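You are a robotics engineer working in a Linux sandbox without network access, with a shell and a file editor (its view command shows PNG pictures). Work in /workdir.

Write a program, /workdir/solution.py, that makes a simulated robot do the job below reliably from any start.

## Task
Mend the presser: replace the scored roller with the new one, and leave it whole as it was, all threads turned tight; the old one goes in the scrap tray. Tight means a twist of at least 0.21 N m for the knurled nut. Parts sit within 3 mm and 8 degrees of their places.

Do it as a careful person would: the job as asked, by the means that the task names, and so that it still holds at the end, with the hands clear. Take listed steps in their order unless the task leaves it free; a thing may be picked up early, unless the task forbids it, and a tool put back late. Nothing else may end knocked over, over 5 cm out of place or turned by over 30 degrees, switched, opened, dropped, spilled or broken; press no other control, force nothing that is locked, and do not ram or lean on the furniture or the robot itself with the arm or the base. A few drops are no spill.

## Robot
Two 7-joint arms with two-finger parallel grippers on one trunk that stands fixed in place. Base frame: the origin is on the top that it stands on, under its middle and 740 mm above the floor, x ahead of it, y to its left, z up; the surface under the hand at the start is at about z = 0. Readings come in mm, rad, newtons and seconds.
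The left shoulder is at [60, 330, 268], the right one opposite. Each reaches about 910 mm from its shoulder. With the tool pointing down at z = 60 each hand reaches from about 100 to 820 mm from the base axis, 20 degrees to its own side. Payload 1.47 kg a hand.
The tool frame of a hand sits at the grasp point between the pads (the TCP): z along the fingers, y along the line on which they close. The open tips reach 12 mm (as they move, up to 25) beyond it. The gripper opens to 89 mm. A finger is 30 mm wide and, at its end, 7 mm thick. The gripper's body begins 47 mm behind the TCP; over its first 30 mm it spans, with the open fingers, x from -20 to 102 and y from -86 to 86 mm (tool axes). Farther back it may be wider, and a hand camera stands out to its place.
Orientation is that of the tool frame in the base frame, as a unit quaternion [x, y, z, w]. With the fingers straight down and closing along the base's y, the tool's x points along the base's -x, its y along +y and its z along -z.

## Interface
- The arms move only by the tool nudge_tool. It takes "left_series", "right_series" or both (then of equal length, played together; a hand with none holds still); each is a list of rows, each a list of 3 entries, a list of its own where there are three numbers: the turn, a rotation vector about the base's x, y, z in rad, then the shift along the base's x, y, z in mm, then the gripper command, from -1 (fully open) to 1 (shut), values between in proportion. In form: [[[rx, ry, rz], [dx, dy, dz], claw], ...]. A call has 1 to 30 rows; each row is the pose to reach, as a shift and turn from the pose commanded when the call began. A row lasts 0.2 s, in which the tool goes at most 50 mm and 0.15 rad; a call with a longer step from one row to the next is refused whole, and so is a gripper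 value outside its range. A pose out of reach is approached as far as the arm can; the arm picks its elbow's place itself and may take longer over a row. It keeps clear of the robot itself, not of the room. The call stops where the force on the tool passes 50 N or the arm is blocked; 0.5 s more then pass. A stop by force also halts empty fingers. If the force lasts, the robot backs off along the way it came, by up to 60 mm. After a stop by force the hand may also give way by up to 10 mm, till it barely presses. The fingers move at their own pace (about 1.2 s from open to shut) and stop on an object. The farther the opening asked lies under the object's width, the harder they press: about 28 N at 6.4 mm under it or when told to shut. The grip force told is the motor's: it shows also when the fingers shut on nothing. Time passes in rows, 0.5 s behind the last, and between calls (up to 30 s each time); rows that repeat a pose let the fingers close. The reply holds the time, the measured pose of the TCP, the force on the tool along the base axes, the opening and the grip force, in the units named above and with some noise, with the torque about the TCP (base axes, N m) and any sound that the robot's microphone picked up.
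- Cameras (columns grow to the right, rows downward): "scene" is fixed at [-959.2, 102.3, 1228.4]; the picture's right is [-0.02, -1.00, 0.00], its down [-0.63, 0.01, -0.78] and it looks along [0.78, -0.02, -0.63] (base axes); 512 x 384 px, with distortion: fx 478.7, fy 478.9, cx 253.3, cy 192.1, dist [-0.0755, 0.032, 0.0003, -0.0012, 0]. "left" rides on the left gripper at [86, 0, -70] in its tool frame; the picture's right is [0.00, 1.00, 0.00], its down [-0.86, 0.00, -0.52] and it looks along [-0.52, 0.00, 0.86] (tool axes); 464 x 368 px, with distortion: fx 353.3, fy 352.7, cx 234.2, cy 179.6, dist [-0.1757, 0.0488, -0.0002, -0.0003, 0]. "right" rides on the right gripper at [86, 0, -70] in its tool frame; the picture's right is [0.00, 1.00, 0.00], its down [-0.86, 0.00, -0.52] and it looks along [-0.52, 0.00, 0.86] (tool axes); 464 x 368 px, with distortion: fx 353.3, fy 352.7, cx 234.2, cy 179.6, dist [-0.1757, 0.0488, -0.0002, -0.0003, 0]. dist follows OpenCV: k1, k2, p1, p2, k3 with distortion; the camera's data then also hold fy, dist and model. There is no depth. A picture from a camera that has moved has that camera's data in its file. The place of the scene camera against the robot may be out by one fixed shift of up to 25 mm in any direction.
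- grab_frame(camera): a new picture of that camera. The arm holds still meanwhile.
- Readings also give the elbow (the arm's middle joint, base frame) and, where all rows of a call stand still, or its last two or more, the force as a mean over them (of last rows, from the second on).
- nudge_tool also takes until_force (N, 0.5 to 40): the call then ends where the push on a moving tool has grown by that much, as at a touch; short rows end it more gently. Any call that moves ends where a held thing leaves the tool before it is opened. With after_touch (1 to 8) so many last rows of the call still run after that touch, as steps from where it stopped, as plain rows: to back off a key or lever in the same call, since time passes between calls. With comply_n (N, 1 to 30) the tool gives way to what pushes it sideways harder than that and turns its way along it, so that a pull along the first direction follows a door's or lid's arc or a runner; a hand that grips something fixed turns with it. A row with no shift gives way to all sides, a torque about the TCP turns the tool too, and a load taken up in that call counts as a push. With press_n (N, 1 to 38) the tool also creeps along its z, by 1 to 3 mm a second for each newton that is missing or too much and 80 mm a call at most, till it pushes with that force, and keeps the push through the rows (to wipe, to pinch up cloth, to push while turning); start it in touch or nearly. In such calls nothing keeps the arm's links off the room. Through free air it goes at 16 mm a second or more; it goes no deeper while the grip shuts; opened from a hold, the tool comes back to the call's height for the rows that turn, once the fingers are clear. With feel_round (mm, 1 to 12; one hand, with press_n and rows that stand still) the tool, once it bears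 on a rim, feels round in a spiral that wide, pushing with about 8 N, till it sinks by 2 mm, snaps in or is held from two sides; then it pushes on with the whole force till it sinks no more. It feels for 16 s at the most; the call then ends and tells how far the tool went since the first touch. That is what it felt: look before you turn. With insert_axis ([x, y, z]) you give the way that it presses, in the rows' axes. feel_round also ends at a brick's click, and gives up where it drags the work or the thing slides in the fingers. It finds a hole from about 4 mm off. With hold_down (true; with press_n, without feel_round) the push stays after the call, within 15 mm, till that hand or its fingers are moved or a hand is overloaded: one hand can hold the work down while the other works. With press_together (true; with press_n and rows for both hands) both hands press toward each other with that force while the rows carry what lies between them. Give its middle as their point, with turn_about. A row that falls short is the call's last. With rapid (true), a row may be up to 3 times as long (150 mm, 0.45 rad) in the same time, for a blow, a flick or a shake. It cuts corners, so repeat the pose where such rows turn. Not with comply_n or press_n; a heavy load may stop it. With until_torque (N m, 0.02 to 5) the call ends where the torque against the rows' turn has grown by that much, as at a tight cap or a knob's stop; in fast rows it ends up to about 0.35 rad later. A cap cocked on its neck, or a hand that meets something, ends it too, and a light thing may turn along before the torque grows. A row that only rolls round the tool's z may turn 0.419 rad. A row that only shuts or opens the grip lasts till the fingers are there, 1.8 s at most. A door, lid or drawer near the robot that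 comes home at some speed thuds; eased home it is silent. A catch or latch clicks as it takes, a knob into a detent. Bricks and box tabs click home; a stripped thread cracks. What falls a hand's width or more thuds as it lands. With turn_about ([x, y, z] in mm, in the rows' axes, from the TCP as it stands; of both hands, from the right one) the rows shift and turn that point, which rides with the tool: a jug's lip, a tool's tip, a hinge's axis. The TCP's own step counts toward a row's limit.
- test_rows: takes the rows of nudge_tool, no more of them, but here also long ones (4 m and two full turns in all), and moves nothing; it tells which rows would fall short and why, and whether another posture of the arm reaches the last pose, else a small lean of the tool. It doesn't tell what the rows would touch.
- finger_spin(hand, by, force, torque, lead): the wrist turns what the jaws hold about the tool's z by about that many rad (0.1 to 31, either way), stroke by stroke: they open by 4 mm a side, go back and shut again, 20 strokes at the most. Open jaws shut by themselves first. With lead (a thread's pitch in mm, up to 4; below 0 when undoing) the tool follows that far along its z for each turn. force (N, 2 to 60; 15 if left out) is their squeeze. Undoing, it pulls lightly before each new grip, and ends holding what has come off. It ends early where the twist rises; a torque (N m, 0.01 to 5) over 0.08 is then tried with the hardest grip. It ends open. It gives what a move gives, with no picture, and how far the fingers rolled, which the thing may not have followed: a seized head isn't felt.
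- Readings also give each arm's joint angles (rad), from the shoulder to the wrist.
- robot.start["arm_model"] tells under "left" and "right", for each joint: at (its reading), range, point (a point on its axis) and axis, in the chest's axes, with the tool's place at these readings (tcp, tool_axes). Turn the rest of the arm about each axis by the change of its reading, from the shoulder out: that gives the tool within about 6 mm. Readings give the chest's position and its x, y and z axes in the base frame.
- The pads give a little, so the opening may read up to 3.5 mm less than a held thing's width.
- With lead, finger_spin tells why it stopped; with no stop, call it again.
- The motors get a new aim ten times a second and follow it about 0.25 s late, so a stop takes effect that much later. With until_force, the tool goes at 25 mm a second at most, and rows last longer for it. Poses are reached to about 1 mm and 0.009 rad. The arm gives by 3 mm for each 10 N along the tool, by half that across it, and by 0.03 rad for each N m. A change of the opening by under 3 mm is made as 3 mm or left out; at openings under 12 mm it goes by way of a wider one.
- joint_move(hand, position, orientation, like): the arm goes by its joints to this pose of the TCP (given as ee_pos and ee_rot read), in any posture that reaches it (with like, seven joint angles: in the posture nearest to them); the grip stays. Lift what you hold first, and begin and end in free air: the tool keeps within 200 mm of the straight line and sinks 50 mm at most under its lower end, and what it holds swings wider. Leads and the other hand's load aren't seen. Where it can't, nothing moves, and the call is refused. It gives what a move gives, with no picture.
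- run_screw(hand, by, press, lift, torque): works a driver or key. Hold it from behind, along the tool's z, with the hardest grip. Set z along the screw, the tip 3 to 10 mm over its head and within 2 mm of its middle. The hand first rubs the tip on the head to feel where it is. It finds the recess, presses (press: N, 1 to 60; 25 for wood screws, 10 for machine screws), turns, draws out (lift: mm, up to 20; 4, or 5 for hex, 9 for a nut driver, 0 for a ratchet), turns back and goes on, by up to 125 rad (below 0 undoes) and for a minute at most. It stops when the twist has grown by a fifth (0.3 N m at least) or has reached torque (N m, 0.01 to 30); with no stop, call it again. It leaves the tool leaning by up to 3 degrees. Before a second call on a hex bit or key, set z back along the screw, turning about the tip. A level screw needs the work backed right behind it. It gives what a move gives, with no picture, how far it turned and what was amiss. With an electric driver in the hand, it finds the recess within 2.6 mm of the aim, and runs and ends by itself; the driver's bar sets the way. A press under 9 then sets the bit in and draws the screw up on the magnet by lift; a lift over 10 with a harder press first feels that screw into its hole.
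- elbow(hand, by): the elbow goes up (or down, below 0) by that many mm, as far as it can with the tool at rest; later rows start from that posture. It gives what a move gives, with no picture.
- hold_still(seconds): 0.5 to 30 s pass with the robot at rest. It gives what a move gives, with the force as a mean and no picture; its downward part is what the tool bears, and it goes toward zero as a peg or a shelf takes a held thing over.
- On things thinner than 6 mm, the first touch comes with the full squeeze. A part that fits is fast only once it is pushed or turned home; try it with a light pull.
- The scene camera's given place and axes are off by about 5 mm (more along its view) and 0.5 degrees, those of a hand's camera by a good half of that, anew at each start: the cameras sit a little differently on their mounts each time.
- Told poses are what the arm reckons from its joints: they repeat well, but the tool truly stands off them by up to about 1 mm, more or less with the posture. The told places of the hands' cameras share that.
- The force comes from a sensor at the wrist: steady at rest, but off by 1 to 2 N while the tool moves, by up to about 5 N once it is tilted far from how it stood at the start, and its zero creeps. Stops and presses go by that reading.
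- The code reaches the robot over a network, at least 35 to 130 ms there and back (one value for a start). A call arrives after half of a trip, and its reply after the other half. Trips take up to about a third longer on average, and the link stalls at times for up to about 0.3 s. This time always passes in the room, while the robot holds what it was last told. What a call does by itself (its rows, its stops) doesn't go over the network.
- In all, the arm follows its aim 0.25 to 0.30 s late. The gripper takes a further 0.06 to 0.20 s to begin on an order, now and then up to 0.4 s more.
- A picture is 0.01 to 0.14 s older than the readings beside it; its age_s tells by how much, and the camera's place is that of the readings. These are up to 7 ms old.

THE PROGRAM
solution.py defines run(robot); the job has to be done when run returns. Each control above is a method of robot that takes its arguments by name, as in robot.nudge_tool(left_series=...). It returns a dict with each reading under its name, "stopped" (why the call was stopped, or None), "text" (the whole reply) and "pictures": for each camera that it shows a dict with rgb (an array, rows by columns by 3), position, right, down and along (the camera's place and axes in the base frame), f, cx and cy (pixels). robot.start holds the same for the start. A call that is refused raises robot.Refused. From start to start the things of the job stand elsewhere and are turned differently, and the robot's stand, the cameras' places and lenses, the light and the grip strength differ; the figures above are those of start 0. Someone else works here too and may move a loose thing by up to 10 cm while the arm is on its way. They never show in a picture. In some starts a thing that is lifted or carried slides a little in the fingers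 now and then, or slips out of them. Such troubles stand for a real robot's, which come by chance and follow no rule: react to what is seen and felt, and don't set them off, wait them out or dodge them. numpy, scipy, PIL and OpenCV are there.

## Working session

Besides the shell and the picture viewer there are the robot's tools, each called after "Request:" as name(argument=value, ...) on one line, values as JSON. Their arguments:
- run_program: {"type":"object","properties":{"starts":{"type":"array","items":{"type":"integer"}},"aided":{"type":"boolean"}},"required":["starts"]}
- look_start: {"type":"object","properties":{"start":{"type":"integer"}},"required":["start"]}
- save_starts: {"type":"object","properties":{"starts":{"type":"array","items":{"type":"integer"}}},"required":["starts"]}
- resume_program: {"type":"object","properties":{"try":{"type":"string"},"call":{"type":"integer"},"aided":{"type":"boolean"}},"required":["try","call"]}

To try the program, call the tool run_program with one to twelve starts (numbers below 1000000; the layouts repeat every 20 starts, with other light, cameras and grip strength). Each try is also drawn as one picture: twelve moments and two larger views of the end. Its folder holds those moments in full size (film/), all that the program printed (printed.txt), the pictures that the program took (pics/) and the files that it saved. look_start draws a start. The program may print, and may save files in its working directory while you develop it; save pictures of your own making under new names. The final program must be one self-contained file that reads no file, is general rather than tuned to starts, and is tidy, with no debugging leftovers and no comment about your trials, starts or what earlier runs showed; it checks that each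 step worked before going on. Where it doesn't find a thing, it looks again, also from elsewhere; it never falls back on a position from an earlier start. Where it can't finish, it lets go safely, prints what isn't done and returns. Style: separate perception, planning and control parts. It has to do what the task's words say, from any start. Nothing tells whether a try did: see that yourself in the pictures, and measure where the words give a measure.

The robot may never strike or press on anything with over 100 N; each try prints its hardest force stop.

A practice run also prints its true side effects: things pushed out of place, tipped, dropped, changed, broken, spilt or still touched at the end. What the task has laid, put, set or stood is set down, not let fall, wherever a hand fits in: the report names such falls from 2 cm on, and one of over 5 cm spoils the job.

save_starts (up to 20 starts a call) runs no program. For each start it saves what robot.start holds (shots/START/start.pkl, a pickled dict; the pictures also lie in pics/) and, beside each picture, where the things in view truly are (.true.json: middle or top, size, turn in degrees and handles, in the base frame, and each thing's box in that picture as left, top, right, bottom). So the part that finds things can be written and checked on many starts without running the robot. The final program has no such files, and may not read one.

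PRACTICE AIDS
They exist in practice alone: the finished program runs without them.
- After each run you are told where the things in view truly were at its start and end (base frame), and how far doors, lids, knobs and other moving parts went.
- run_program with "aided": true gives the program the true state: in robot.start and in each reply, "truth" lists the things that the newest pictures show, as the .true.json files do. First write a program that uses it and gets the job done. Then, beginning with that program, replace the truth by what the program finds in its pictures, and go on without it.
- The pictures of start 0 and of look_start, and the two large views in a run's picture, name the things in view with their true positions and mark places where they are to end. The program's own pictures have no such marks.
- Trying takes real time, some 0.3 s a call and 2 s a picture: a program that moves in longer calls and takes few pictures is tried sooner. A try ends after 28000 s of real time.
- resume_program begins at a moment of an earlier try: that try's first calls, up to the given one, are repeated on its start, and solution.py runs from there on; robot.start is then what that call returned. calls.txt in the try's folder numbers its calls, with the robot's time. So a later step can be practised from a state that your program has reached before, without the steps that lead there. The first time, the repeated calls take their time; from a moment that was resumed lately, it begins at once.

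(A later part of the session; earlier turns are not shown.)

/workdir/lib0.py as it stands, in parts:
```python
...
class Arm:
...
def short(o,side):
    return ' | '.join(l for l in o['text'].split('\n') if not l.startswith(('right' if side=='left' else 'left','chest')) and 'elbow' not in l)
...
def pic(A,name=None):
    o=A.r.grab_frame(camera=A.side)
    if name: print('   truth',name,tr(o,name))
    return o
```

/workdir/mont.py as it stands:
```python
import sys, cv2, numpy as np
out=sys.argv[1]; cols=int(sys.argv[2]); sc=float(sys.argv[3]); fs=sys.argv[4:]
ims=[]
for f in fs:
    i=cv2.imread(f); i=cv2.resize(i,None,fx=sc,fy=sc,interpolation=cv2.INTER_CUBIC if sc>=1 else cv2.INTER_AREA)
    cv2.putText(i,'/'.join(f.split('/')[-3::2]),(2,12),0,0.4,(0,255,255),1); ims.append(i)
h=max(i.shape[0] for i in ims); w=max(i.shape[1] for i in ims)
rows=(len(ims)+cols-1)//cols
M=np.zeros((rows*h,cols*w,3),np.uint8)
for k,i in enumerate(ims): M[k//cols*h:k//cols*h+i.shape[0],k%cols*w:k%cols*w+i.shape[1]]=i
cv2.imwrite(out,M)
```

```bash
cd /workdir; cat > kin.py <<'E'
import numpy as np
from scipy.spatial.transform import Rotation as Rot
from scipy.optimize import least_squares
def tool_down(heading):
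    """tool x (camera side) points along heading (rad)"""
    c,s=np.cos(heading),np.sin(heading)
    return np.array([[c,s,0],[s,-c,0],[0,0,-1.]])
class Kin:
    def __init__(s,st,side):
        m=st['arm_model'][side]; ch=np.array(st['chest position'])
        s.at=np.array(m['at']); s.rng=np.array(m['range']); s.pt=np.array(m['point'])+ch; s.ax=np.array(m['axis']); s.ax/=np.linalg.norm(s.ax,axis=1)[:,None]
        s.tcp=np.array(m['tcp'])+ch; s.R=np.array(m['tool_axes']).T; s.sg=s.ax[0,2]
    def fk(s,q,pts=False):
        R=np.eye(3); t=np.zeros(3); P=[]
        for a,p,d in zip(s.ax,s.pt,np.array(q)-s.at):
            P.append(R@p+t)
            Rj=Rot.from_rotvec(a*d).as_matrix(); t=t+R@(p-Rj@p); R=R@Rj
        return (R@s.tcp+t,R@s.R,np.array(P)) if pts else (R@s.tcp+t,R@s.R)
    def ik(s,p,R):
        d=np.array(p[:2])-s.pt[0,:2]; az=np.arctan2(d[1],d[0]); h=np.arctan2(R[1,0],R[0,0])
        j7=-s.sg*((h-az+np.pi)%(2*np.pi)-np.pi)
        def f(x):
            q=np.insert(x,2,0); a,B=s.fk(q)
            return np.r_[(a-p)/300,Rot.from_matrix(B@R.T).as_rotvec()]
        r=least_squares(f,[s.sg*az,-0.3,2.0,0,1.3,j7])
        return np.insert(r.x,2,0),np.abs(r.fun).max()
E
python3 -c "
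from kin import *
import pickle
st=pickle.load(open('shots/0/start.pkl','rb'))
np.set_printoptions(precision=2,suppress=True)
for side in ('left','right'):
  K=Kin(st,side)
  print(K.fk([1.508, -0.525, -0.593, 2.648, -0.347, 0.967, -2.745]))
  for r in (120,150,180,220,300,450,600,700,750):
    for z in (25,160,300):
        b=K.pt[0]; q,e=K.ik(np.array([b[0]+r,b[1],z]),tool_down(0.5)); print(side,r,z,q,round(e,4),K.fk(q,True)[2][[3,4,6]].round().tolist())
" | head -32
```

```text
(array([258.85,  80.33, 163.27]), array([[-0.71,  0.71,  0.  ],
       [ 0.71,  0.71, -0.  ],
       [-0.  , -0.  , -1.  ]]))
left 120 25 [ 0.   -1.85  0.    3.54  0.    1.47  0.5 ] 0.018 [[-236.0, 330.0, 236.0], [113.0, 330.0, 274.0], [188.0, 330.0, 175.0]]
left 120 160 [ 0.   -1.6   0.    3.12  0.    1.62  0.5 ] 0.0 [[-234.0, 330.0, 313.0], [104.0, 330.0, 407.0], [180.0, 330.0, 310.0]]
left 120 300 [ 0.   -1.32  0.    2.66  0.    1.81  0.5 ] 0.0 [[-211.0, 330.0, 391.0], [104.0, 330.0, 547.0], [180.0, 330.0, 450.0]]
left 150 25 [ 0.   -0.95  0.    3.38  0.    0.71  0.5 ] 0.0 [[-149.0, 330.0, 480.0], [134.0, 330.0, 272.0], [210.0, 330.0, 175.0]]
left 150 160 [ 0.   -1.36  0.    3.08  0.    1.43  0.5 ] 0.0 [[-216.0, 330.0, 379.0], [134.0, 330.0, 407.0], [210.0, 330.0, 310.0]]
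left 150 300 [ 0.   -1.2   0.    2.63  0.    1.71  0.5 ] 0.0 [[-195.0, 330.0, 422.0], [134.0, 330.0, 547.0], [210.0, 330.0, 450.0]]
left 180 25 [ 0.   -0.61  0.    3.26 -0.    0.49  0.5 ] 0.0 [[-65.0, 330.0, 538.0], [164.0, 330.0, 272.0], [240.0, 330.0, 175.0]]
left 180 160 [ 0.   -1.15  0.    3.03  0.    1.27  0.5 ] 0.0 [[-186.0, 330.0, 436.0], [164.0, 330.0, 407.0], [240.0, 330.0, 310.0]]
left 180 300 [ 0.   -1.08  0.    2.6   0.    1.62  0.5 ] 0.0 [[-174.0, 330.0, 452.0], [164.0, 330.0, 547.0], [240.0, 330.0, 450.0]]
left 220 25 [ 0.   -0.37  0.    3.12 -0.    0.38  0.5 ] 0.0 [[3.0, 330.0, 560.0], [204.0, 330.0, 272.0], [280.0, 330.0, 175.0]]
left 220 160 [ 0.   -0.9   0.    2.94  0.    1.11  0.5 ] 0.0 [[-137.0, 330.0, 491.0], [204.0, 330.0, 407.0], [280.0, 330.0, 310.0]]
left 220 300 [ 0.   -0.92  0.    2.54  0.    1.52  0.5 ] 0.0 [[-142.0, 330.0, 487.0], [204.0, 330.0, 547.0], [280.0, 330.0, 450.0]]
left 300 25 [ 0.   -0.08  0.    2.86 -0.    0.36  0.5 ] 0.0 [[89.0, 330.0, 564.0], [284.0, 330.0, 272.0], [360.0, 330.0, 175.0]]
left 300 160 [ 0.   -0.51  0.    2.72  0.    0.93  0.5 ] 0.0 [[-37.0, 330.0, 549.0], [284.0, 330.0, 407.0], [360.0, 330.0, 310.0]]
left 300 300 [ 0.   -0.62  0.    2.38  0.    1.38  0.5 ] 0.0 [[-67.0, 330.0, 537.0], [284.0, 330.0, 547.0], [360.0, 330.0, 450.0]]
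left 450 25 [ 0.    0.3   0.    2.32 -0.    0.51  0.5 ] 0.0 [[198.0, 330.0, 532.0], [434.0, 330.0, 272.0], [510.0, 330.0, 175.0]]
left 450 160 [0.   0.02 0.   2.23 0.   0.9  0.5 ] 0.0 [[118.0, 330.0, 560.0], [434.0, 330.0, 407.0], [510.0, 330.0, 310.0]]
left 450 300 [ 0.   -0.1   0.    1.94  0.    1.3   0.5 ] 0.0 [[83.0, 330.0, 565.0], [434.0, 330.0, 547.0], [510.0, 330.0, 450.0]]
left 600 25 [0.   0.69 0.   1.67 0.   0.78 0.5 ] 0.0 [[287.0, 330.0, 460.0], [584.0, 330.0, 272.0], [660.0, 330.0, 175.0]]
left 600 160 [0.   0.5  0.   1.57 0.   1.08 0.5 ] 0.0 [[245.0, 330.0, 501.0], [584.0, 330.0, 407.0], [660.0, 330.0, 310.0]]
left 600 300 [0.   0.45 0.   1.23 0.   1.46 0.5 ] 0.0 [[235.0, 330.0, 509.0], [584.0, 330.0, 547.0], [660.0, 330.0, 450.0]]
left 700 25 [0.   1.08 0.   0.96 0.   1.1  0.5 ] 0.0 [[344.0, 330.0, 358.0], [684.0, 330.0, 272.0], [760.0, 330.0, 175.0]]
left 700 160 [0.   0.99 0.   0.75 0.   1.41 0.5 ] 0.0 [[333.0, 330.0, 385.0], [684.0, 330.0, 407.0], [760.0, 330.0, 310.0]]
left 700 300 [0.   0.97 0.   0.4  0.   1.71 0.5 ] 0.0607 [[331.0, 330.0, 390.0], [652.0, 330.0, 534.0], [733.0, 330.0, 441.0]]
left 750 25 [0.   1.39 0.   0.4  0.   1.31 0.5 ] 0.0504 [[358.0, 330.0, 268.0], [709.0, 330.0, 269.0], [789.0, 330.0, 175.0]]
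left 750 160 [0.   1.19 0.   0.4  0.   1.48 0.5 ] 0.0744 [[352.0, 330.0, 327.0], [696.0, 330.0, 397.0], [778.0, 330.0, 305.0]]
left 750 300 [0.   1.   0.   0.4  0.   1.61 0.5 ] 0.1426 [[335.0, 330.0, 382.0], [659.0, 330.0, 517.0], [747.0, 330.0, 431.0]]
(array([258.84, -80.14, 163.38]), array([[-0.71, -0.71,  0.  ],
       [-0.71,  0.71,  0.  ],
```

```bash
cd /workdir; cat lib0.py kin.py > solution.py; cat >> solution.py <<'E'
def jm(robot,K,side,p,h):
    R=tool_down(h); q,e=K.ik(np.array(p,float),R)
    o=robot.joint_move(hand=side,position=list(map(float,p)),orientation=list(Rot.from_matrix(R).as_quat()),like=list(q))
    print('jm',np.round(q,2),short(o,side)); return o
def run(robot):
    st=robot.start
    KL=Kin(st,'left'); KR=Kin(st,'right')
    jm(robot,KR,'right',[330,-400,330],-0.2)
    az=np.radians(-30); u=np.array([np.cos(az),np.sin(az),0]); b=np.array([60,330,0.])
    p0=b+380*u+[0,0,330]
    jm(robot,KL,'left',p0,az)
    for z in (25,110,160,230,330):
        for h in (0,60,-60,90,120,165):
            d=b+380*u+[0,0,z]-p0
            rows=[[[0,0,np.radians(h)],list(d),-1],[[0,0,np.radians(h)],list(d-300*u),-1]]
            o=robot.test_rows(left_series=rows); print('own',z,h,o['text'].replace('\n',' | '))
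    jm(robot,KL,'left',[330,400,330],0.2)
    p0=np.array([300,-120,330.]); h0=0.7
    jm(robot,KR,'right',p0,h0)
    for a in (-70,-35,0,20):
        a=np.radians(a); u=np.array([np.cos(a),np.sin(a),0])
        for z in (40,110,170,330):
            for h in (0,90,180):
                hh=a+np.radians(h)
                if hh>np.radians(200): hh-=np.pi
                s=np.array([250*u[0],250*u[1],z]) if a>-1 else np.array([150*u[0],150*u[1],z])
                rv=[0,0,hh-h0]
                rows=[[rv,list(np.array([300,-120,z])-p0),-1],[rv,list(s-p0),-1],[rv,list(np.array([0,0,z])-p0),-1]]
                o=robot.test_rows(right_series=rows); print('mast',round(np.degrees(a)),z,h,o['text'].replace('\n',' | '))
    jm(robot,KR,'right',[150,-60,200],0.0); pic(Arm(robot,'right',st))
    jm(robot,KR,'right',[150,-60,200],-0.4); pic(Arm(robot,'right',st))
E
```

```text
(no output)
```

Request:
run_program(starts=[0])

```text
start 0: the program ran to its end; ended at 21 s after 86 calls; force stops 0; side effects: none; picture: runs/006_start0/film.png
truly, at the start (base frame, mm): roller middle [239.0, -132.0, 35.0], turned 88.0 degrees; retaining washer middle [259.0, 81.0, 131.0], turned -135.0 degrees; knurled nut middle [259.0, 81.0, 144.0], turned -135.0 degrees; scored roller middle [259.0, 81.0, 91.0], turned -135.0 degrees; scrap top [363.0, 221.0, 4.0], turned -151.0 degrees; scrap tray middle [363.0, 221.0, 20.0], turned -151.0 degrees; leaflet middle [688.0, 175.0, 133.0], turned -137.0 degrees
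truly, at the end (base frame, mm): roller middle [239.0, -132.0, 35.0], turned 88.0 degrees; retaining washer middle [259.0, 81.0, 131.0], turned -135.0 degrees; knurled nut middle [259.0, 81.0, 144.0], turned -135.0 degrees; scored roller middle [259.0, 81.0, 91.0], turned -135.0 degrees; scrap top [363.0, 221.0, 4.0], turned -151.0 degrees; scrap tray middle [363.0, 221.0, 20.0], turned -151.0 degrees
ht hand would fall short: row 3 (row 3: the arm would meet the robot's body; short by 122.0 mm and 0.0 rad; no clear posture reaches the last pose from here)
mast 20 110 0 right hand would fall short: row 3 (row 3: the arm would meet the robot's body; short by 53.0 mm and 0.0 rad; no clear posture reaches the last pose from here)
mast 20 110 90 right hand would fall short: row 3 (row 3: the arm would meet the robot's body; short by 88.0 mm and 0.0 rad; no clear posture reaches the last pose from here)
mast 20 110 180 right hand would fall short: row 3 (row 3: the arm would meet the robot's body; short by 106.0 mm and 0.0 rad; no clear posture reaches the last pose from here)
mast 20 170 0 right hand would fall short: row 3 (row 3: the arm would meet the robot's body; short by 39.0 mm and 0.0 rad; no clear posture reaches the last pose from here; it does with the tool turned by [-0.175, 0.489, 0.0] rad about the base axes)
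mast 20 170 90 right hand would fall short: row 3 (row 3: the arm would meet the robot's body; short by 72.0 mm and 0.0 rad; no clear posture reaches the last pose from here)
mast 20 170 180 right hand would fall short: row 3 (row 3: the arm would meet the robot's body; short by 91.0 mm and 0.0 rad; no clear posture reaches the last pose from here; it does with the tool turned by [0.227, 0.471, 0.0] rad about the base axes)
mast 20 330 0 every row is in reach
mast 20 330 90 right hand would fall short: row 3 (row 3: the arm would meet the robot's body; short by 19.0 mm and 0.0 rad; no clear posture reaches the last pose from here)
mast 20 330 180 right hand would fall short: row 3 (row 3: the arm would meet the robot's body; short by 44.0 mm and 0.0 rad; no clear posture reaches the last pose from here; it does with the tool turned by [0.105, 0.244, 0.0] rad about the base axes)
jm [ 1.25 -0.63  0.    2.68  0.    1.09  1.25] clock: 19.5 | right_ee_pos: [149.3, -60.1, 199.8] | right_ee_rot: [1.0, 0.002, 0.003, -0.001] | right_wrist_force: [0.2, 0.1, -0.1] | right_ft_torque: [0.0, 0.03, 0.0] | right_grip_width: 88.8 | right_grip_force: 0.1 | right_joint angles: [1.203, -0.639, 0.047, 2.686, 0.026, 1.091, 1.225]
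jm [ 1.25 -0.63  0.    2.68  0.    1.09  1.65] clock: 20.9 | right_ee_pos: [149.7, -59.9, 199.8] | right_ee_rot: [0.98, -0.201, 0.002, 0.0] | right_wrist_force: [0.1, 0.2, 0.1] | right_ft_torque: [-0.01, 0.02, 0.0] | right_grip_width: 88.8 | right_grip_force: 0.0 | right_joint angles: [1.22, -0.635, 0.03, 2.683, 0.016, 1.093, 1.641]
```

```bash
cd /workdir; cat runs/006*/printed.txt | sed 's/left_//g; s/right_//g; s/hand out of reach, approached as far as the arm can//; s/the arm would//g' | cut -c1-260
```

```text
jm [-0.25 -0.68  0.    2.34  0.    1.49 -0.05] clock: 3.5 | ee_pos: [330.0, -399.3, 331.7] | ee_rot: [0.995, -0.102, 0.002, 0.004] | wrist_force: [0.3, 4.0, 4.8] | ft_torque: [-0.37, 0.02, 0.04] | grip_width: 89.3 | grip_force: 0.2 | joint angles: [-0.244, -0.
jm [ 0.52 -0.34  0.    2.09  0.    1.39  0.  ] clock: 7.2 | ee_pos: [388.8, 139.8, 329.8] | ee_rot: [0.966, -0.259, 0.0, -0.002] | wrist_force: [-0.1, 0.0, 0.4] | ft_torque: [0.0, -0.02, 0.0] | grip_width: 88.8 | grip_force: 0.1 | joint angles: [0.548, -0.337,
own 25 0 left hand would fall short: row 2 (row 2: joint 4 at its end (1 is at the shoulder); short by 100.0 mm and 0.0 rad; no clear posture reaches the last pose from here)
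own 25 60 left hand would fall short: row 2 (row 2: joint 4 at its end (1 is at the shoulder); short by 100.0 mm and 0.0 rad; no clear posture reaches the last pose from here)
own 25 -60 left hand would fall short: row 2 (row 2: joint 4 at its end (1 is at the shoulder); short by 100.0 mm and 0.0 rad; no clear posture reaches the last pose from here)
own 25 90 left hand would fall short: row 2 (row 2: joint 4 at its end (1 is at the shoulder); short by 100.0 mm and 0.0 rad; no clear posture reaches the last pose from here)
own 25 120 left hand would fall short: row 2 (row 2:  meet the robot's body; short by 106.0 mm and 0.0 rad; no clear posture reaches the last pose from here)
own 25 165 left hand would fall short: row 2 (row 2:  meet the robot's body; short by 127.0 mm and 0.0 rad; no clear posture reaches the last pose from here)
own 110 0 left hand would fall short: row 2 (row 2: joint 2, 4 at its end (1 is at the shoulder); short by 51.0 mm and 0.0 rad; no clear posture reaches the last pose from here; it does with the tool turned by [0.262, 0.454, 0.0] rad about the base axes)
own 110 60 left hand would fall short: row 2 (row 2:  meet the robot's body; short by 58.0 mm and 0.0 rad; no clear posture reaches the last pose from here)
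own 110 -60 left hand would fall short: row 2 (row 2:  meet the robot's body; short by 55.0 mm and 0.0 rad; no clear posture reaches the last pose from here)
own 110 90 left hand would fall short: row 2 (row 2:  meet the robot's body; short by 75.0 mm and 0.0 rad; no clear posture reaches the last pose from here)
own 110 120 left hand would fall short: row 2 (row 2:  meet the robot's body; short by 55.0 mm and 0.0 rad; no clear posture reaches the last pose from here)
own 110 165 left hand would fall short: row 2 (row 2:  meet the robot's body; short by 97.0 mm and 0.0 rad; no clear posture reaches the last pose from here)
own 160 0 left hand would fall short: row 2 (row 2:  meet the robot's body; short by 47.0 mm and 0.0 rad; no clear posture reaches the last pose from here; it does with the tool turned by [0.262, 0.454, 0.0] rad about the base axes)
own 160 60 left hand would fall short: row 2 (row 2:  meet the robot's body; short by 52.0 mm and 0.0 rad; no clear posture reaches the last pose from here)
own 160 -60 left hand would fall short: row 2 (row 2:  meet the robot's body; short by 50.0 mm and 0.0 rad; no clear posture reaches the last pose from here)
own 160 90 left hand would fall short: row 2 (row 2:  meet the robot's body; short by 67.0 mm and 0.0 rad; no clear posture reaches the last pose from here)
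own 160 120 left hand would fall short: row 2 (row 2:  meet the robot's body; short by 56.0 mm and 0.0 rad; no clear posture reaches the last pose from here)
own 160 165 left hand would fall short: row 2 (row 2:  meet the robot's body; short by 91.0 mm and 0.0 rad; no clear posture reaches the last pose from here)
own 230 0 left hand would fall short: row 2 (row 2:  meet the robot's body; short by 27.0 mm and 0.0 rad; no clear posture reaches the last pose from here; it does with the tool turned by [0.14, 0.227, 0.0] rad about the base axes)
own 230 60 left hand would fall short: row 2 (row 2:  meet the robot's body; short by 58.0 mm and 0.0 rad; no clear posture reaches the last pose from here)
own 230 -60 left hand would fall short: row 2 (row 2:  meet the robot's body; short by 50.0 mm and 0.0 rad; no clear posture reaches the last pose from here)
own 230 90 left hand would fall short: row 2 (row 2:  meet the robot's body; short by 67.0 mm and 0.0 rad; no clear posture reaches the last pose from here)
own 230 120 left hand would fall short: row 2 (row 2:  meet the robot's body; short by 63.0 mm and 0.0 rad; no clear posture reaches the last pose from here)
own 230 165 left hand would fall short: row 2 (row 2:  meet the robot's body; short by 75.0 mm and 0.0 rad; no clear posture reaches the last pose from here; it does with the tool turned by [0.367, 0.367, 0.0] rad about the base axes)
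own 330 0 every row is in reach
own 330 60 every row is in reach
own 330 -60 every row is in reach
own 330 90 left hand would fall short: row 2 (row 2:  meet the robot's body; short by 9.0 mm and 0.0 rad; no clear posture reaches the last pose from here; it does with the tool turned by [0.14, 0.227, 0.0] rad about the base axes)
own 330 120 every row is in reach
own 330 165 every row is in reach
jm [-0.25 -0.69  0.    2.34  0.    1.49 -0.05] clock: 11.5 | ee_pos: [329.6, 400.1, 329.3] | ee_rot: [0.995, 0.1, 0.001, -0.001] | wrist_force: [-0.1, -0.3, 0.1] | ft_torque: [0.04, -0.01, 0.0] | grip_width: 88.8 | grip_force: 0.1 | joint angles: [-0.244, -0.6
jm [ 0.72 -0.54  0.    2.25  0.    1.44  0.02] clock: 13.5 | ee_pos: [300.2, -119.7, 329.8] | ee_rot: [0.939, 0.345, 0.001, 0.002] | wrist_force: [0.2, -0.2, -0.1] | ft_torque: [0.04, 0.02, 0.0] | grip_width: 88.8 | grip_force: 0.0 | joint angles: [0.731, -0.5
mast -70 40 0 right hand would fall short: row 2, 3 (row 2: joint 4, 7 at its end (1 is at the shoulder); short by 39.0 mm and 0.0 rad; no clear posture reaches the last pose from here)
mast -70 40 90 right hand would fall short: row 3 (row 3:  meet the robot's body; short by 112.0 mm and 0.0 rad; no clear posture reaches the last pose from here)
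mast -70 40 180 right hand would fall short: row 3 (row 3:  meet the robot's body; short by 125.0 mm and 0.0 rad; no clear posture reaches the last pose from here)
mast -70 110 0 right hand would fall short: row 3 (row 3:  meet the robot's body; short by 65.0 mm and 0.0 rad; no clear posture reaches the last pose from here)
mast -70 110 90 right hand would fall short: row 3 (row 3:  meet the robot's body; short by 95.0 mm and 0.0 rad; no clear posture reaches the last pose from here)
mast -70 110 180 right hand would fall short: row 3 (row 3:  meet the robot's body; short by 116.0 mm and 0.0 rad; no clear posture reaches the last pose from here)
mast -70 170 0 right hand would fall short: row 3 (row 3:  meet the robot's body; short by 30.0 mm and 0.0 rad; no clear posture reaches the last pose from here)
mast -70 170 90 right hand would fall short: row 3 (row 3:  meet the robot's body; short by 70.0 mm and 0.0 rad; no clear posture reaches the last pose from here; it does with the tool turned by [-0.175, 0.489, 0.0] rad about the base axes)
mast -70 170 180 right hand would fall short: row 3 (row 3:  meet the robot's body; short by 37.0 mm and 0.0 rad; no clear posture reaches the last pose from here)
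mast -70 330 0 right hand would fall short: row 3 (row 3:  meet the robot's body; short by 15.0 mm and 0.0 rad; no clear posture reaches the last pose from here)
mast -70 330 90 every row is in reach
mast -70 330 180 right hand would fall short: row 3 (row 3:  meet the robot's body; short by 15.0 mm and 0.0 rad; no clear posture reaches the last pose from here)
mast -35 40 0 right hand would fall short: row 3 (row 3:  meet the robot's body; short by 70.0 mm and 0.0 rad; no clear posture reaches the last pose from here)
mast -35 40 90 right hand would fall short: row 3 (row 3:  meet the robot's body; short by 114.0 mm and 0.0 rad; no clear posture reaches the last pose from here)
mast -35 40 180 right hand would fall short: row 3 (row 3:  meet the robot's body; short by 122.0 mm and 0.0 rad; no clear posture reaches the last pose from here)
mast -35 110 0 right hand would fall short: row 3 (row 3:  meet the robot's body; short by 56.0 mm and 0.0 rad; no clear posture reaches the last pose from here)
mast -35 110 90 right hand would fall short: row 3 (row 3:  meet the robot's body; short by 90.0 mm and 0.0 rad; no clear posture reaches the last pose from here)
mast -35 110 180 right hand would fall short: row 3 (row 3:  meet the robot's body; short by 108.0 mm and 0.0 rad; no clear posture reaches the last pose from here)
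mast -35 170 0 right hand would fall short: row 3 (row 3:  meet the robot's body; short by 42.0 mm and 0.0 rad; no clear posture reaches the last pose from here; it does with the tool turned by [-0.087, 0.524, 0.0] rad about the base axes)
mast -35 170 90 right hand would fall short: row 3 (row 3:  meet the robot's body; short by 72.0 mm and 0.0 rad; no clear posture reaches the last pose from here; it does with the tool turned by [-0.436, 0.297, 0.0] rad about the base axes)
mast -35 170 180 right hand would fall short: row 3 (row 3:  meet the robot's body; short by 92.0 mm and 0.0 rad; no clear posture reaches the last pose from here; it does with the tool turned by [-0.087, 0.524, 0.0] rad about the base axes)
mast -35 330 0 every row is in reach
mast -35 330 90 right hand would fall short: row 3 (row 3:  meet the robot's body; short by 14.0 mm and 0.0 rad; no clear posture reaches the last pose from here; it does with the tool turned by [0.262, 0.052, 0.0] rad about the base axes)
mast -35 330 180 every row is in reach
mast 0 40 0 right hand would fall short: row 3 (row 3:  meet the robot's body; short by 70.0 mm and 0.0 rad; no clear posture reaches the last pose from here)
mast 0 40 90 right hand would fall short: row 3 (row 3:  meet the robot's body; short by 114.0 mm and 0.0 rad; no clear posture reaches the last pose from here)
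mast 0 40 180 right hand would fall short: row 3 (row 3:  meet the robot's body; short by 123.0 mm and 0.0 rad; no clear posture reaches the last pose from here)
mast 0 110 0 right hand would fall short: row 3 (row 3:  meet the robot's body; short by 51.0 mm and 0.0 rad; no clear posture reaches the last pose from here; it does with the tool turned by [0.0, 0.524, 0.0] rad about the base axes)
mast 0 110 90 right hand would fall short: row 3 (row 3:  meet the robot's body; short by 88.0 mm and 0.0 rad; no clear posture reaches the last pose from here)
mast 0 110 180 right hand would fall short: row 3 (row 3:  meet the robot's body; short by 104.0 mm and 0.0 rad; no clear posture reaches the last pose from here)
mast 0 170 0 right hand would fall short: row 3 (row 3:  meet the robot's body; short by 36.0 mm and 0.0 rad; no clear posture reaches the last pose from here; it does with the tool turned by [-0.367, 0.367, 0.0] rad about the base axes)
mast 0 170 90 right hand would fall short: row 3 (row 3:  meet the robot's body; short by 71.0 mm and 0.0 rad; no clear posture reaches the last pose from here)
mast 0 170 180 right hand would fall short: row 3 (row 3:  meet the robot's body; short by 89.0 mm and 0.0 rad; no clear posture reaches the last pose from here; it does with the tool turned by [-0.367, 0.367, 0.0] rad about the base axes)
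mast 0 330 0 every row is in reach
mast 0 330 90 right hand would fall short: row 3 (row 3:  meet the robot's body; short by 30.0 mm and 0.0 rad; no clear posture reaches the last pose from here)
mast 0 330 180 right hand would fall short: row 3 (row 3:  meet the robot's body; short by 47.0 mm and 0.0 rad; no clear posture reaches the last pose from here; it does with the tool turned by [-0.524, 0.0, 0.0] rad about the base axes)
mast 20 40 0 right hand would fall short: row 3 (row 3:  meet the robot's body; short by 70.0 mm and 0.0 rad; no clear posture reaches the last pose from here)
mast 20 40 90 right hand would fall short: row 3 (row 3:  meet the robot's body; short by 114.0 mm and 0.0 rad; no clear posture reaches the last pose from here)
mast 20 40 180 right hand would fall short: row 3 (row 3:  meet the robot's body; short by 122.0 mm and 0.0 rad; no clear posture reaches the last pose from here)
mast 20 110 0 right hand would fall short: row 3 (row 3:  meet the robot's body; short by 53.0 mm and 0.0 rad; no clear posture reaches the last pose from here)
mast 20 110 90 right hand would fall short: row 3 (row 3:  meet the robot's body; short by 88.0 mm and 0.0 rad; no clear posture reaches the last pose from here)
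mast 20 110 180 right hand would fall short: row 3 (row 3:  meet the robot's body; short by 106.0 mm and 0.0 rad; no clear posture reaches the last pose from here)
mast 20 170 0 right hand would fall short: row 3 (row 3:  meet the robot's body; short by 39.0 mm and 0.0 rad; no clear posture reaches the last pose from here; it does with the tool turned by [-0.175, 0.489, 0.0] rad about the base axes)
mast 20 170 90 right hand would fall short: row 3 (row 3:  meet the robot's body; short by 72.0 mm and 0.0 rad; no clear posture reaches the last pose from here)
mast 20 170 180 right hand would fall short: row 3 (row 3:  meet the robot's body; short by 91.0 mm and 0.0 rad; no clear posture reaches the last pose from here; it does with the tool turned by [0.227, 0.471, 0.0] rad about the base axes)
mast 20 330 0 every row is in reach
mast 20 330 90 right hand would fall short: row 3 (row 3:  meet the robot's body; short by 19.0 mm and 0.0 rad; no clear posture reaches the last pose from here)
mast 20 330 180 right hand would fall short: row 3 (row 3:  meet the robot's body; short by 44.0 mm and 0.0 rad; no clear posture reaches the last pose from here; it does with the tool turned by [0.105, 0.244, 0.0] rad about the base axes)
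jm [ 1.25 -0.63  0.    2.68  0.    1.09  1.25] clock: 19.5 | ee_pos: [149.3, -60.1, 199.8] | ee_rot: [1.0, 0.002, 0.003, -0.001] | wrist_force: [0.2, 0.1, -0.1] | ft_torque: [0.0, 0.03, 0.0] | grip_width: 88.8 | grip_force: 0.1 | joint angles: [1.203, -0.639, 
jm [ 1.25 -0.63  0.    2.68  0.    1.09  1.65] clock: 20.9 | ee_pos: [149.7, -59.9, 199.8] | ee_rot: [0.98, -0.201, 0.002, 0.0] | wrist_force: [0.1, 0.2, 0.1] | ft_torque: [-0.01, 0.02, 0.0] | grip_width: 88.8 | grip_force: 0.0 | joint angles: [1.22, -0.635, 0
```

```bash
cd /workdir; cat > cam.py <<'E'
import numpy as np, cv2, json
class Cam:
    def __init__(s,d,rgb=None):
        s.p=np.array(d['position'],float); s.R=np.array([d['right'],d['down'],d['along']],float)
        s.K=np.array([[d['f'],0,d['cx']],[0,d['fy'],d['cy']],[0,0,1.]]); s.d=np.array(d['dist'],float); s.rgb=d.get('rgb') if rgb is None else rgb
    def proj(s,P):
        c=(np.asarray(P,float)-s.p)@s.R.T; x=c[...,0]/c[...,2]; y=c[...,1]/c[...,2]; r=x*x+y*y
        k=1+s.d[0]*r+s.d[1]*r*r
        u=x*k+2*s.d[2]*x*y+s.d[3]*(r+2*x*x); v=y*k+s.d[2]*(r+2*y*y)+2*s.d[3]*x*y
        return np.stack([u*s.K[0,0]+s.K[0,2],v*s.K[1,1]+s.K[1,2]],-1)
    def hit(s,uv,z):
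        n=cv2.undistortPoints(np.array(uv,float).reshape(-1,1,2),s.K,s.d).reshape(-1,2)
        d=np.c_[n,np.ones(len(n))]@s.R; return s.p+d*((z-s.p[2])/d[:,2:])
    def top(s,c,z,half,res):
        g=np.arange(-half,half+res/2,res); X,Y=np.meshgrid(c[0]+g,c[1]-g)
        uv=s.proj(np.stack([X,Y,np.full_like(X,z)],-1)).astype(np.float32)
        return cv2.remap(s.rgb,uv[...,0],uv[...,1],cv2.INTER_CUBIC)
def load(f):
    return Cam(json.load(open(f[:-4]+'.json')),cv2.imread(f)[...,::-1].copy())
E
python3 -c "
from cam import *
out=[]
for s in (1,12,15,17,13,19):
    c=load(f'shots/{s}/pics/000_scene.png'); i=c.top((300,100),0,750,3)[...,::-1].copy()
    for x in range(-400,1001,200):
        u=int((x-300+750)/3); cv2.line(i,(u,0),(u,8),(0,0,255)); cv2.putText(i,str(x),(u,20),0,.35,(0,0,255))
        v=int((750-(x-200-100))/3); cv2.line(i,(0,v),(8,v),(0,0,255)); cv2.putText(i,str(x-200),(10,v),0,.35,(0,0,255))
    out.append(i)
cv2.imwrite('pics/m.png',np.vstack([np.hstack(out[:3]),np.hstack(out[3:])]))
"
```

```text
(no output)
```

View /workdir/pics/m.png

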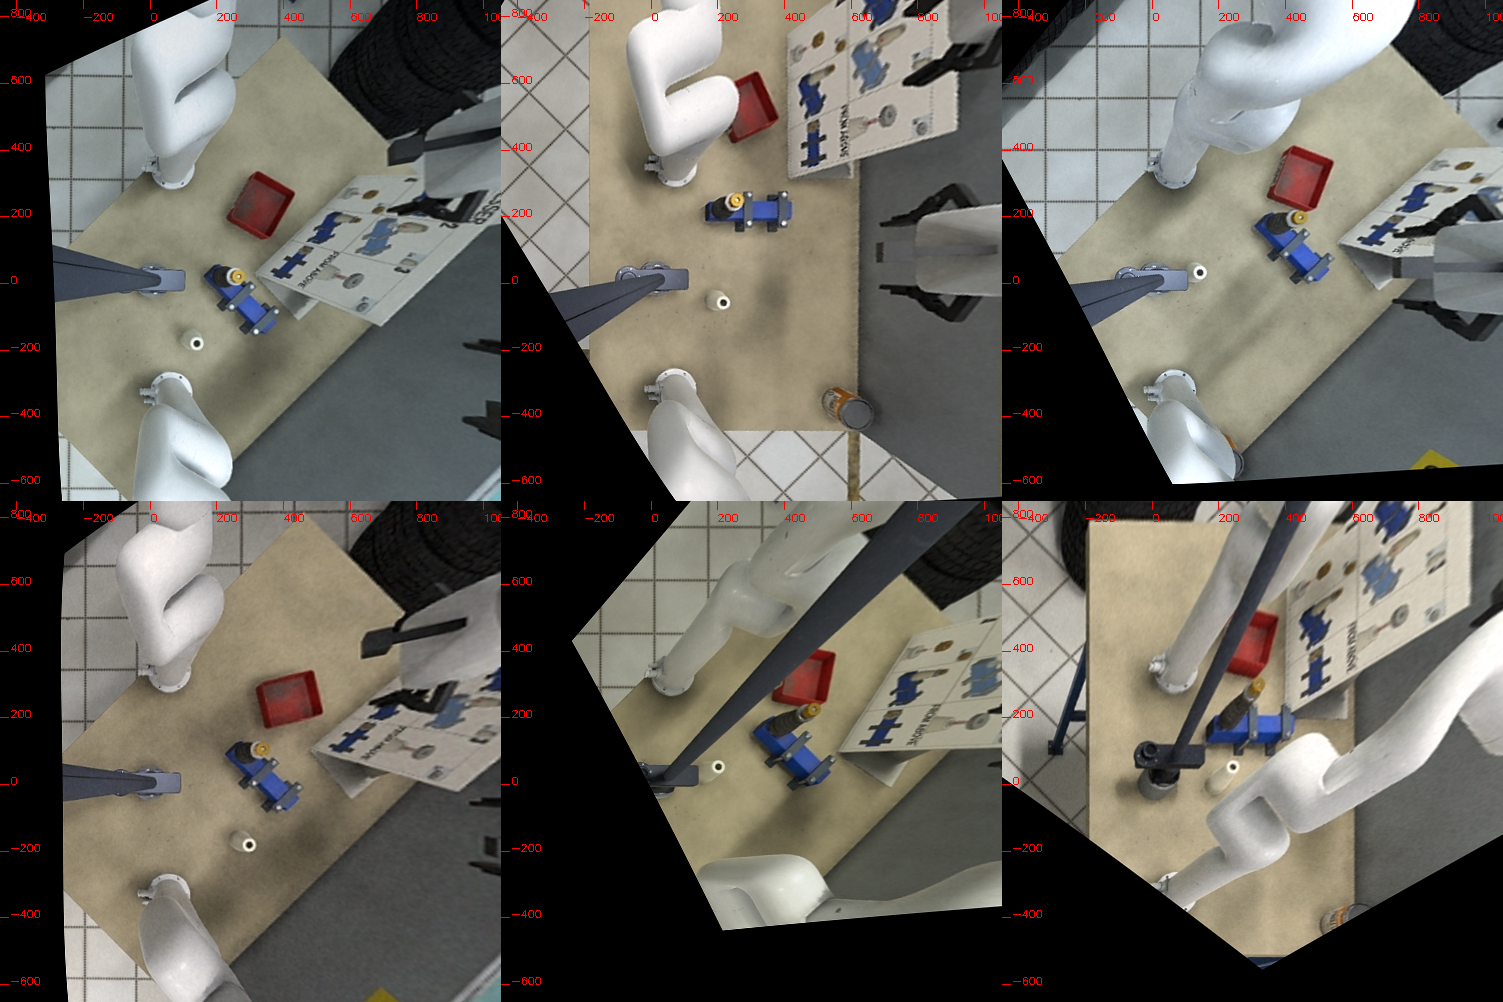

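```bash
cd /workdir; python3 -c "
import cv2
for s,(a,b,c,d) in ((7,(180,200,330,320)),(19,(60,150,260,300))):
    i=cv2.imread(f'shots/{s}/pics/000_scene.png'); cv2.imwrite(f'pics/c{s}.png',cv2.resize(i,(464,368)) if s==19 else cv2.resize(i[b:d,a:c],(464,368),interpolation=cv2.INTER_CUBIC))
"; python3 mont.py pics/m.png 2 1.2 $(ls runs/006_start0/pics/*.png | grep -v 000_) pics/c7.png pics/c19.png
```

```text
(no output)
```

View /workdir/pics/m.png

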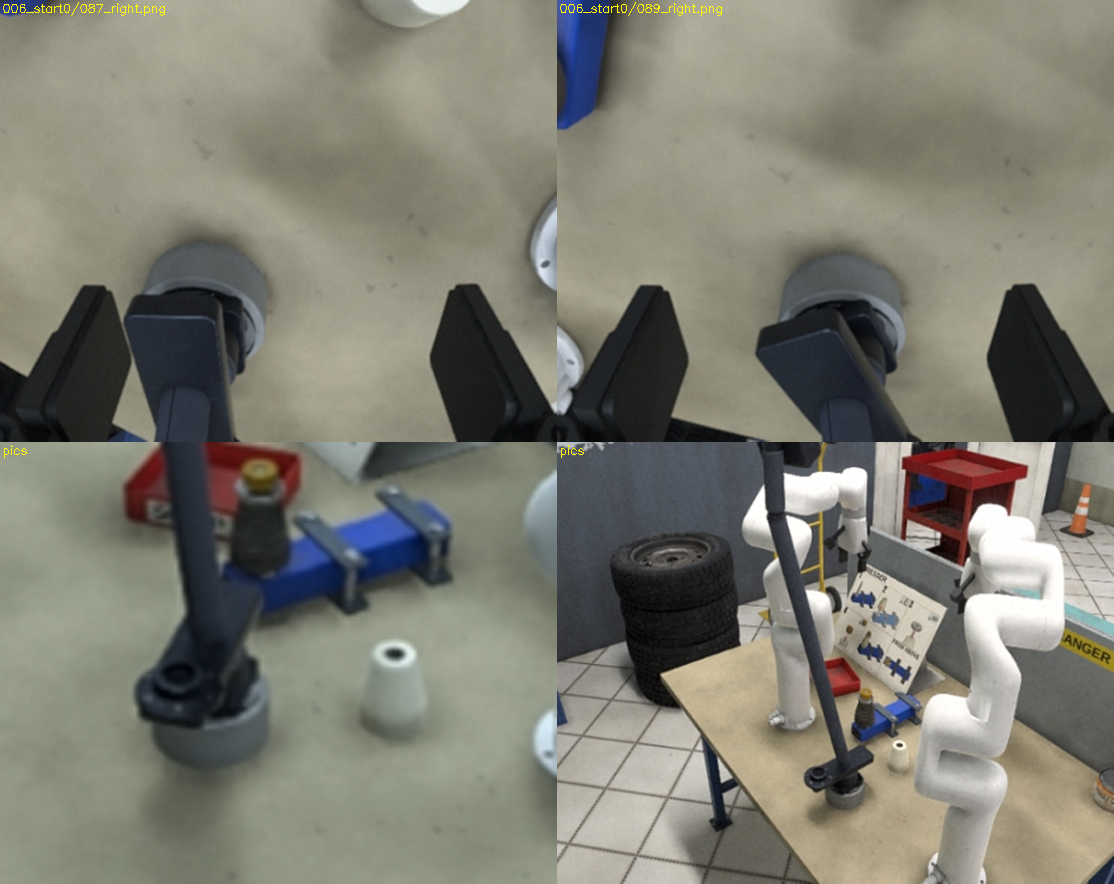

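```bash
cd /workdir; python3 -c "
from cam import *
np.set_printoptions(precision=0,suppress=True)
c=load('shots/0/pics/000_scene.png')
n=np.array([.7071,-.7071,0])
for uv in [(218,62),(400,130),(505,180)]:
    for z in (300,350,400): 
        p=c.hit(uv,z)[0]; print(uv,z,p,(p-[259,81,0])@n)
p=c.hit((400,228),0)[0]; print((p-[259,81,0])@n)
a=load('runs/006_start0/pics/087_right.png'); b=load('runs/006_start0/pics/089_right.png'); h=load('shots/1/pics/000_scene.png')
for z in (90,100,110,120,130):
    print(z,a.hit([(135/1.2,315/1.2),(215/1.2,318/1.2)],z)[:,:2].ravel(), b.hit([(203/1.2,352/1.2),(281/1.2,328/1.2)],z)[:,:2].ravel(), h.hit([(243,231),(263,231)],z)[:,:2].ravel())
"
cat > lib1.py <<'E'
import numpy as np, cv2
from scipy.spatial.transform import Rotation as Rot
def wrap(a): return (a+np.pi)%(2*np.pi)-np.pi
def short(o,side):
    t=' | '.join(l for l in o['text'].split('\n') if not l.startswith(('right' if side=='left' else 'left','chest')) and not any(k in l for k in ('elbow','ee_rot','allow')))
    return t.replace(side+'_','')
def tr(o,name):
    for t in o.get('truth',[]):
        if t['name']==name: return t['centre'],t['yaw'],t['tilt']
def cl(w): return 1-2*w/88.8
class Arm:
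    def __init__(s,robot,side,st):
        s.r=robot; s.side=side; s.base=np.array([60,330 if side=='left' else -330.]); s.claw=-1 if st[side+'_grip_force']<5 else 1
        s.K=Kin(st,side) if 'arm_model' in st else None
        s.sync(st)
    def sync(s,o):
        s.o=o; s.p=np.array(o[s.side+'_ee_pos'],float); s.R=Rot.from_quat(o[s.side+'_ee_rot']).as_matrix()
    @property
    def h(s): return np.arctan2(s.R[1,0],s.R[0,0])
    @property
    def at(s): return np.array(s.o[s.side+'_ee_pos'])
    def az(s,p): return np.arctan2(p[1]-s.base[1],p[0]-s.base[0])
    def play(s,poses,**kw):
        for k in range(0,len(poses),20):
            ch=poses[k:k+20]
            rows=[[Rot.from_matrix(R@s.R.T).as_rotvec().tolist(),(p-s.p).tolist(),float(s.claw)] for p,R in ch]
            o=s.o=s.r.nudge_tool(**{s.side+'_series':rows},**kw)
            if o['stopped'] or 'out of reach' in o['text']:
                s.sync(o); print('  !!',short(o,s.side))
                if not kw: raise RuntimeError('stop')
                return o
            s.p,s.R=ch[-1]
            if 'press_n' in kw: s.sync(o)
        return o
    def line(s,p,h=None,step=35,**kw):
        p=np.array(p,float); h0=s.h; dh=0 if h is None else wrap(h-h0)
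        n=int(max(1,np.ceil(np.linalg.norm(p-s.p)/step),np.ceil(abs(dh)/.13)))
        return s.play([(s.p+(p-s.p)*t,tool_down(h0+dh*t)) for t in np.arange(1,n+1)/n],**kw)
    def arc(s,p,rel,step=35):
        p=np.array(p,float)
        a=np.array([np.hypot(*(s.p[:2]-s.base)),s.az(s.p),s.p[2],wrap(s.h-s.az(s.p))]); b=np.array([np.hypot(*(p[:2]-s.base)),s.az(p),p[2],rel]); d=b-a
        n=int(max(1,np.ceil(np.linalg.norm([d[0],d[1]*max(a[0],b[0]),d[2]])/step),np.ceil(abs(d[1]+d[3])/.13)))
        P=[a+d*t for t in np.arange(1,n+1)/n]
        o=s.play([(np.r_[s.base+r*np.array([np.cos(z),np.sin(z)]),y],tool_down(z+e)) for r,z,y,e in P])
        print('arc',p,s.at,o[s.side+'_joint angles']); return o
    def grip(s,c):
        s.claw=c; o=s.play([(s.p,s.R)]); print('grip',short(o,s.side)); return o
    def touch(s,dz,f=4,step=2):
        o=s.line(s.p-[0,0,dz],step=step,until_force=f); print('touch',short(o,s.side)); return o
    def pic(s,name=None):
        o=s.r.grab_frame(camera=s.side)
        if name: print('   truth',name,tr(o,name),'tcp',s.at)
        return o
    def reset(s,rel=0):
        R=tool_down(s.az(s.p)+rel); q,e=s.K.ik(s.p,R)
        o=s.r.joint_move(hand=s.side,position=s.p.tolist(),orientation=Rot.from_matrix(R).as_quat().tolist(),like=q.tolist()); s.o=o; s.R=R
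        print('reset',short(o,s.side))
E
cat kin.py lib1.py > solution.py; cat >> solution.py <<'E'
def run(robot):
    st=robot.start
    L=Arm(robot,'left',st); R=Arm(robot,'right',st)
    N='knurled nut'; W='retaining washer'; S='scored roller'
    L.p=np.array([220,420,450.]); L.reset()
    R.p=np.array([330,-60,400.]); R.reset(); R.pic()
    R.arc([259,81,215],0)
    rng=np.random.default_rng(0)
    for i in range(14):
        d=rng.normal(size=3)*(0.5 if i<8 else 5); R.line(R.p+d); print(np.round(d,1),np.round(R.at-R.p,1))
    R.line([259,81,215])
    for rel in (-2.4,-1.2,0,1.2,2.4):
        R.arc([259,81,215],rel); R.pic()
    R.arc([259,81,215],0); R.grip(cl(50))
    R.line([259,81,163],step=12); R.pic()
    for i in range(6):
        o=robot.finger_spin(hand='right',by=-31,force=30,lead=-1.5); print(short(o,'right')); R.sync(o); R.pic(N)
        if 'come off' in o['text']: break
    R.claw=1
    R.line(R.p+[0,0,35],step=10); R.pic(N)
    R.reset(); R.pic(N)
    R.arc([170,20,212],0); R.line([170,20,38],step=25); R.pic(N)
    R.touch(20); R.pic(N); R.grip(cl(55)); R.pic(N)
    R.line([170,20,80]); R.pic(N); R.line([170,20,200]); R.pic(N)
    R.arc([259,81,200],0); R.grip(cl(60)); R.pic(W)
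    R.line([259,81,175]); R.pic(W)
    R.line([259,81,149],step=10); R.pic(W)
    R.grip(1); R.pic(W)
    R.line([259,81,195],step=6); R.pic(W)
    R.arc([130,-70,195],0); R.line([130,-70,36],step=25); R.pic(W)
    R.touch(20); R.pic(W); R.grip(cl(62)); R.pic(W)
    R.line([130,-70,80]); R.pic(W); R.line([130,-70,200]); R.pic(W)
    R.arc([230,-330,450],0)
    L.arc([259,81,215],0); L.pic(S)
    L.line([259,81,170]); L.pic(S)
    L.line([259,81,110],step=10); L.pic(S)
    L.grip(1); L.pic(S)
    L.line([259,81,225],step=10); L.pic(S)
    L.arc([363,221,225],0); L.pic(S)
    L.line([363,221,70],step=25); L.touch(25); L.pic(S)
    L.grip(-1); L.line([363,221,225]); L.pic(S)
    L.arc([220,420,450],0)
    R.arc([259,81,215],0); R.pic()
    R.line([259,81,180]); R.pic()
    R.line([259,81,225])
E
```

```text
(218, 62) 300 [1171.  223.  300.] 545.1105803649003
(218, 62) 350 [1057.  216.  350.] 468.5508523185359
(218, 62) 400 [942. 210. 400.] 391.9911242721711
(400, 130) 300 [ 550. -477.  300.] 599.8147995751858
(400, 130) 350 [ 468. -446.  350.] 520.3089158195208
(400, 130) 400 [ 387. -414.  400.] 440.803032063856
(505, 180) 300 [ 238. -745.  300.] 569.2744522651197
(505, 180) 350 [ 174. -699.  350.] 491.4133524016386
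(505, 180) 400 [ 109. -654.  400.] 413.5522525381573
451.5832624078337
90 [ 58.  27.  57. -21.] [ 56.  34.  57. -20.] [ 77.  37.  79. -16.]
100 [ 68.  22.  67. -23.] [ 66.  27.  67. -24.] [ 75.  36.  77. -16.]
110 [ 78.  18.  77. -25.] [ 75.  20.  76. -28.] [ 72.  36.  74. -15.]
120 [ 88.  13.  87. -28.] [ 85.  13.  86. -33.] [ 70.  35.  72. -15.]
130 [ 98.   8.  97. -30.] [ 94.   6.  95. -37.] [ 67.  35.  69. -15.]
```

Request:
run_program(starts=[0], aided=true)

```text
start 0: the program ran to its end; ended at 330 s after 103 calls; force stops 0; side effects: none; picture: runs/007_start0/film.png
truly, at the start (base frame, mm): roller middle [239.0, -132.0, 35.0], turned 88.0 degrees; retaining washer middle [259.0, 81.0, 131.0], turned -135.0 degrees; knurled nut middle [259.0, 81.0, 144.0], turned -135.0 degrees; scored roller middle [259.0, 81.0, 91.0], turned -135.0 degrees; scrap top [363.0, 221.0, 4.0], turned -151.0 degrees; scrap tray middle [363.0, 221.0, 20.0], turned -151.0 degrees; leaflet middle [688.0, 175.0, 133.0], turned -137.0 degrees
truly, at the end (base frame, mm): roller middle [239.0, -132.0, 35.0], turned 88.0 degrees; retaining washer middle [130.0, -71.0, 4.0], turned -123.0 degrees; knurled nut middle [170.0, 20.0, 9.0], turned 52.0 degrees; scored roller middle [363.0, 221.0, 39.0], turned -103.0 degrees; scrap tray middle [363.0, 221.0, 20.0], turned -151.0 degrees
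.0, 0) tcp [129.9 -70.7  79.9]
   truth retaining washer ([130.0, -71.0, 4.0], -123.0, 0) tcp [129.9 -70.3 199.6]
arc [ 230. -330.  450.] [ 229.9 -330.6  449.4] [0.487, -0.915, -0.171, 2.058, -0.152, 1.99, 0.319]
arc [259.  81. 215.] [258.2  80.6 214.9] [0.166, -0.646, 0.637, 2.539, 0.403, 1.178, -0.356]
   truth scored roller ([259.0, 81.0, 91.0], -135.0, 0) tcp [258.2  80.6 214.9]
   truth scored roller ([259.0, 81.0, 91.0], -135.0, 0) tcp [258.6  80.6 169.6]
   truth scored roller ([259.0, 81.0, 91.0], -135.0, 0) tcp [259.   80.7 109.5]
grip clock: 308.2 | ee_pos: [258.7, 80.7, 109.3] | wrist_force: [0.2, -0.1, 0.4] | mean force: [0.22, 0.04, 0.28] | ft_torque: [-0.01, 0.04, 0.01] | grip_width: 52.5 | grip_force: 27.4 | joint angles: [0.147, -0.431, 0.785, 2.723, 0.438, 0.782, -0.333]
   truth scored roller ([259.0, 81.0, 91.0], -135.0, 0) tcp [258.7  80.7 109.3]
   truth scored roller ([259.0, 80.0, 206.0], -135.0, 0) tcp [258.5  81.1 225. ]
arc [363. 221. 225.] [362.7 221.7 225.2] [-0.161, -0.567, 0.438, 2.52, 0.258, 1.155, -0.234]
   truth scored roller ([363.0, 221.0, 206.0], -103.0, 0) tcp [362.7 221.7 225.2]
  !! clock: 317.8 | ee_pos: [363.0, 220.9, 57.8] | wrist_force: [0.7, -0.4, 0.0] | ft_torque: [0.01, 0.04, 0.02] | grip_width: 52.5 | grip_force: 26.8 | joint angles: [-0.199, -0.166, 0.576, 2.77, 0.194, 0.515, -0.143] | stopped in row 9 (left hand): the force on the tool changed by as much as was asked; the commanded pose now lies on the row's line, as far along as the tool got
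touch clock: 317.8 | ee_pos: [363.0, 220.9, 57.8] | wrist_force: [0.7, -0.4, 0.0] | ft_torque: [0.01, 0.04, 0.02] | grip_width: 52.5 | grip_force: 26.8 | joint angles: [-0.199, -0.166, 0.576, 2.77, 0.194, 0.515, -0.143] | stopped in row 9 (left hand): the force on the tool changed by as much as was asked; the commanded pose now lies on the row's line, as far along as the tool got
   truth scored roller ([363.0, 221.0, 39.0], -103.0, 0) tcp [363.  220.9  57.8]
grip clock: 319.3 | ee_pos: [363.1, 220.9, 57.8] | wrist_force: [0.3, -0.2, 0.1] | mean force: [0.35, -0.29, 0.1] | ft_torque: [0.02, 0.02, 0.01] | grip_width: 88.8 | grip_force: 0.0 | joint angles: [-0.199, -0.166, 0.576, 2.77, 0.194, 0.515, -0.143]
   truth scored roller ([363.0, 221.0, 39.0], -103.0, 0) tcp [362.1 220.5 224.5]
arc [220. 420. 450.] [219.3 420.3 450.3] [-0.531, -0.848, 0.005, 2.051, 0.007, 1.937, -0.012]
arc [259.  81. 215.] [258.5  81.4 215.4] [0.991, -0.026, 0.129, 2.108, 0.002, 1.061, -0.002]
```

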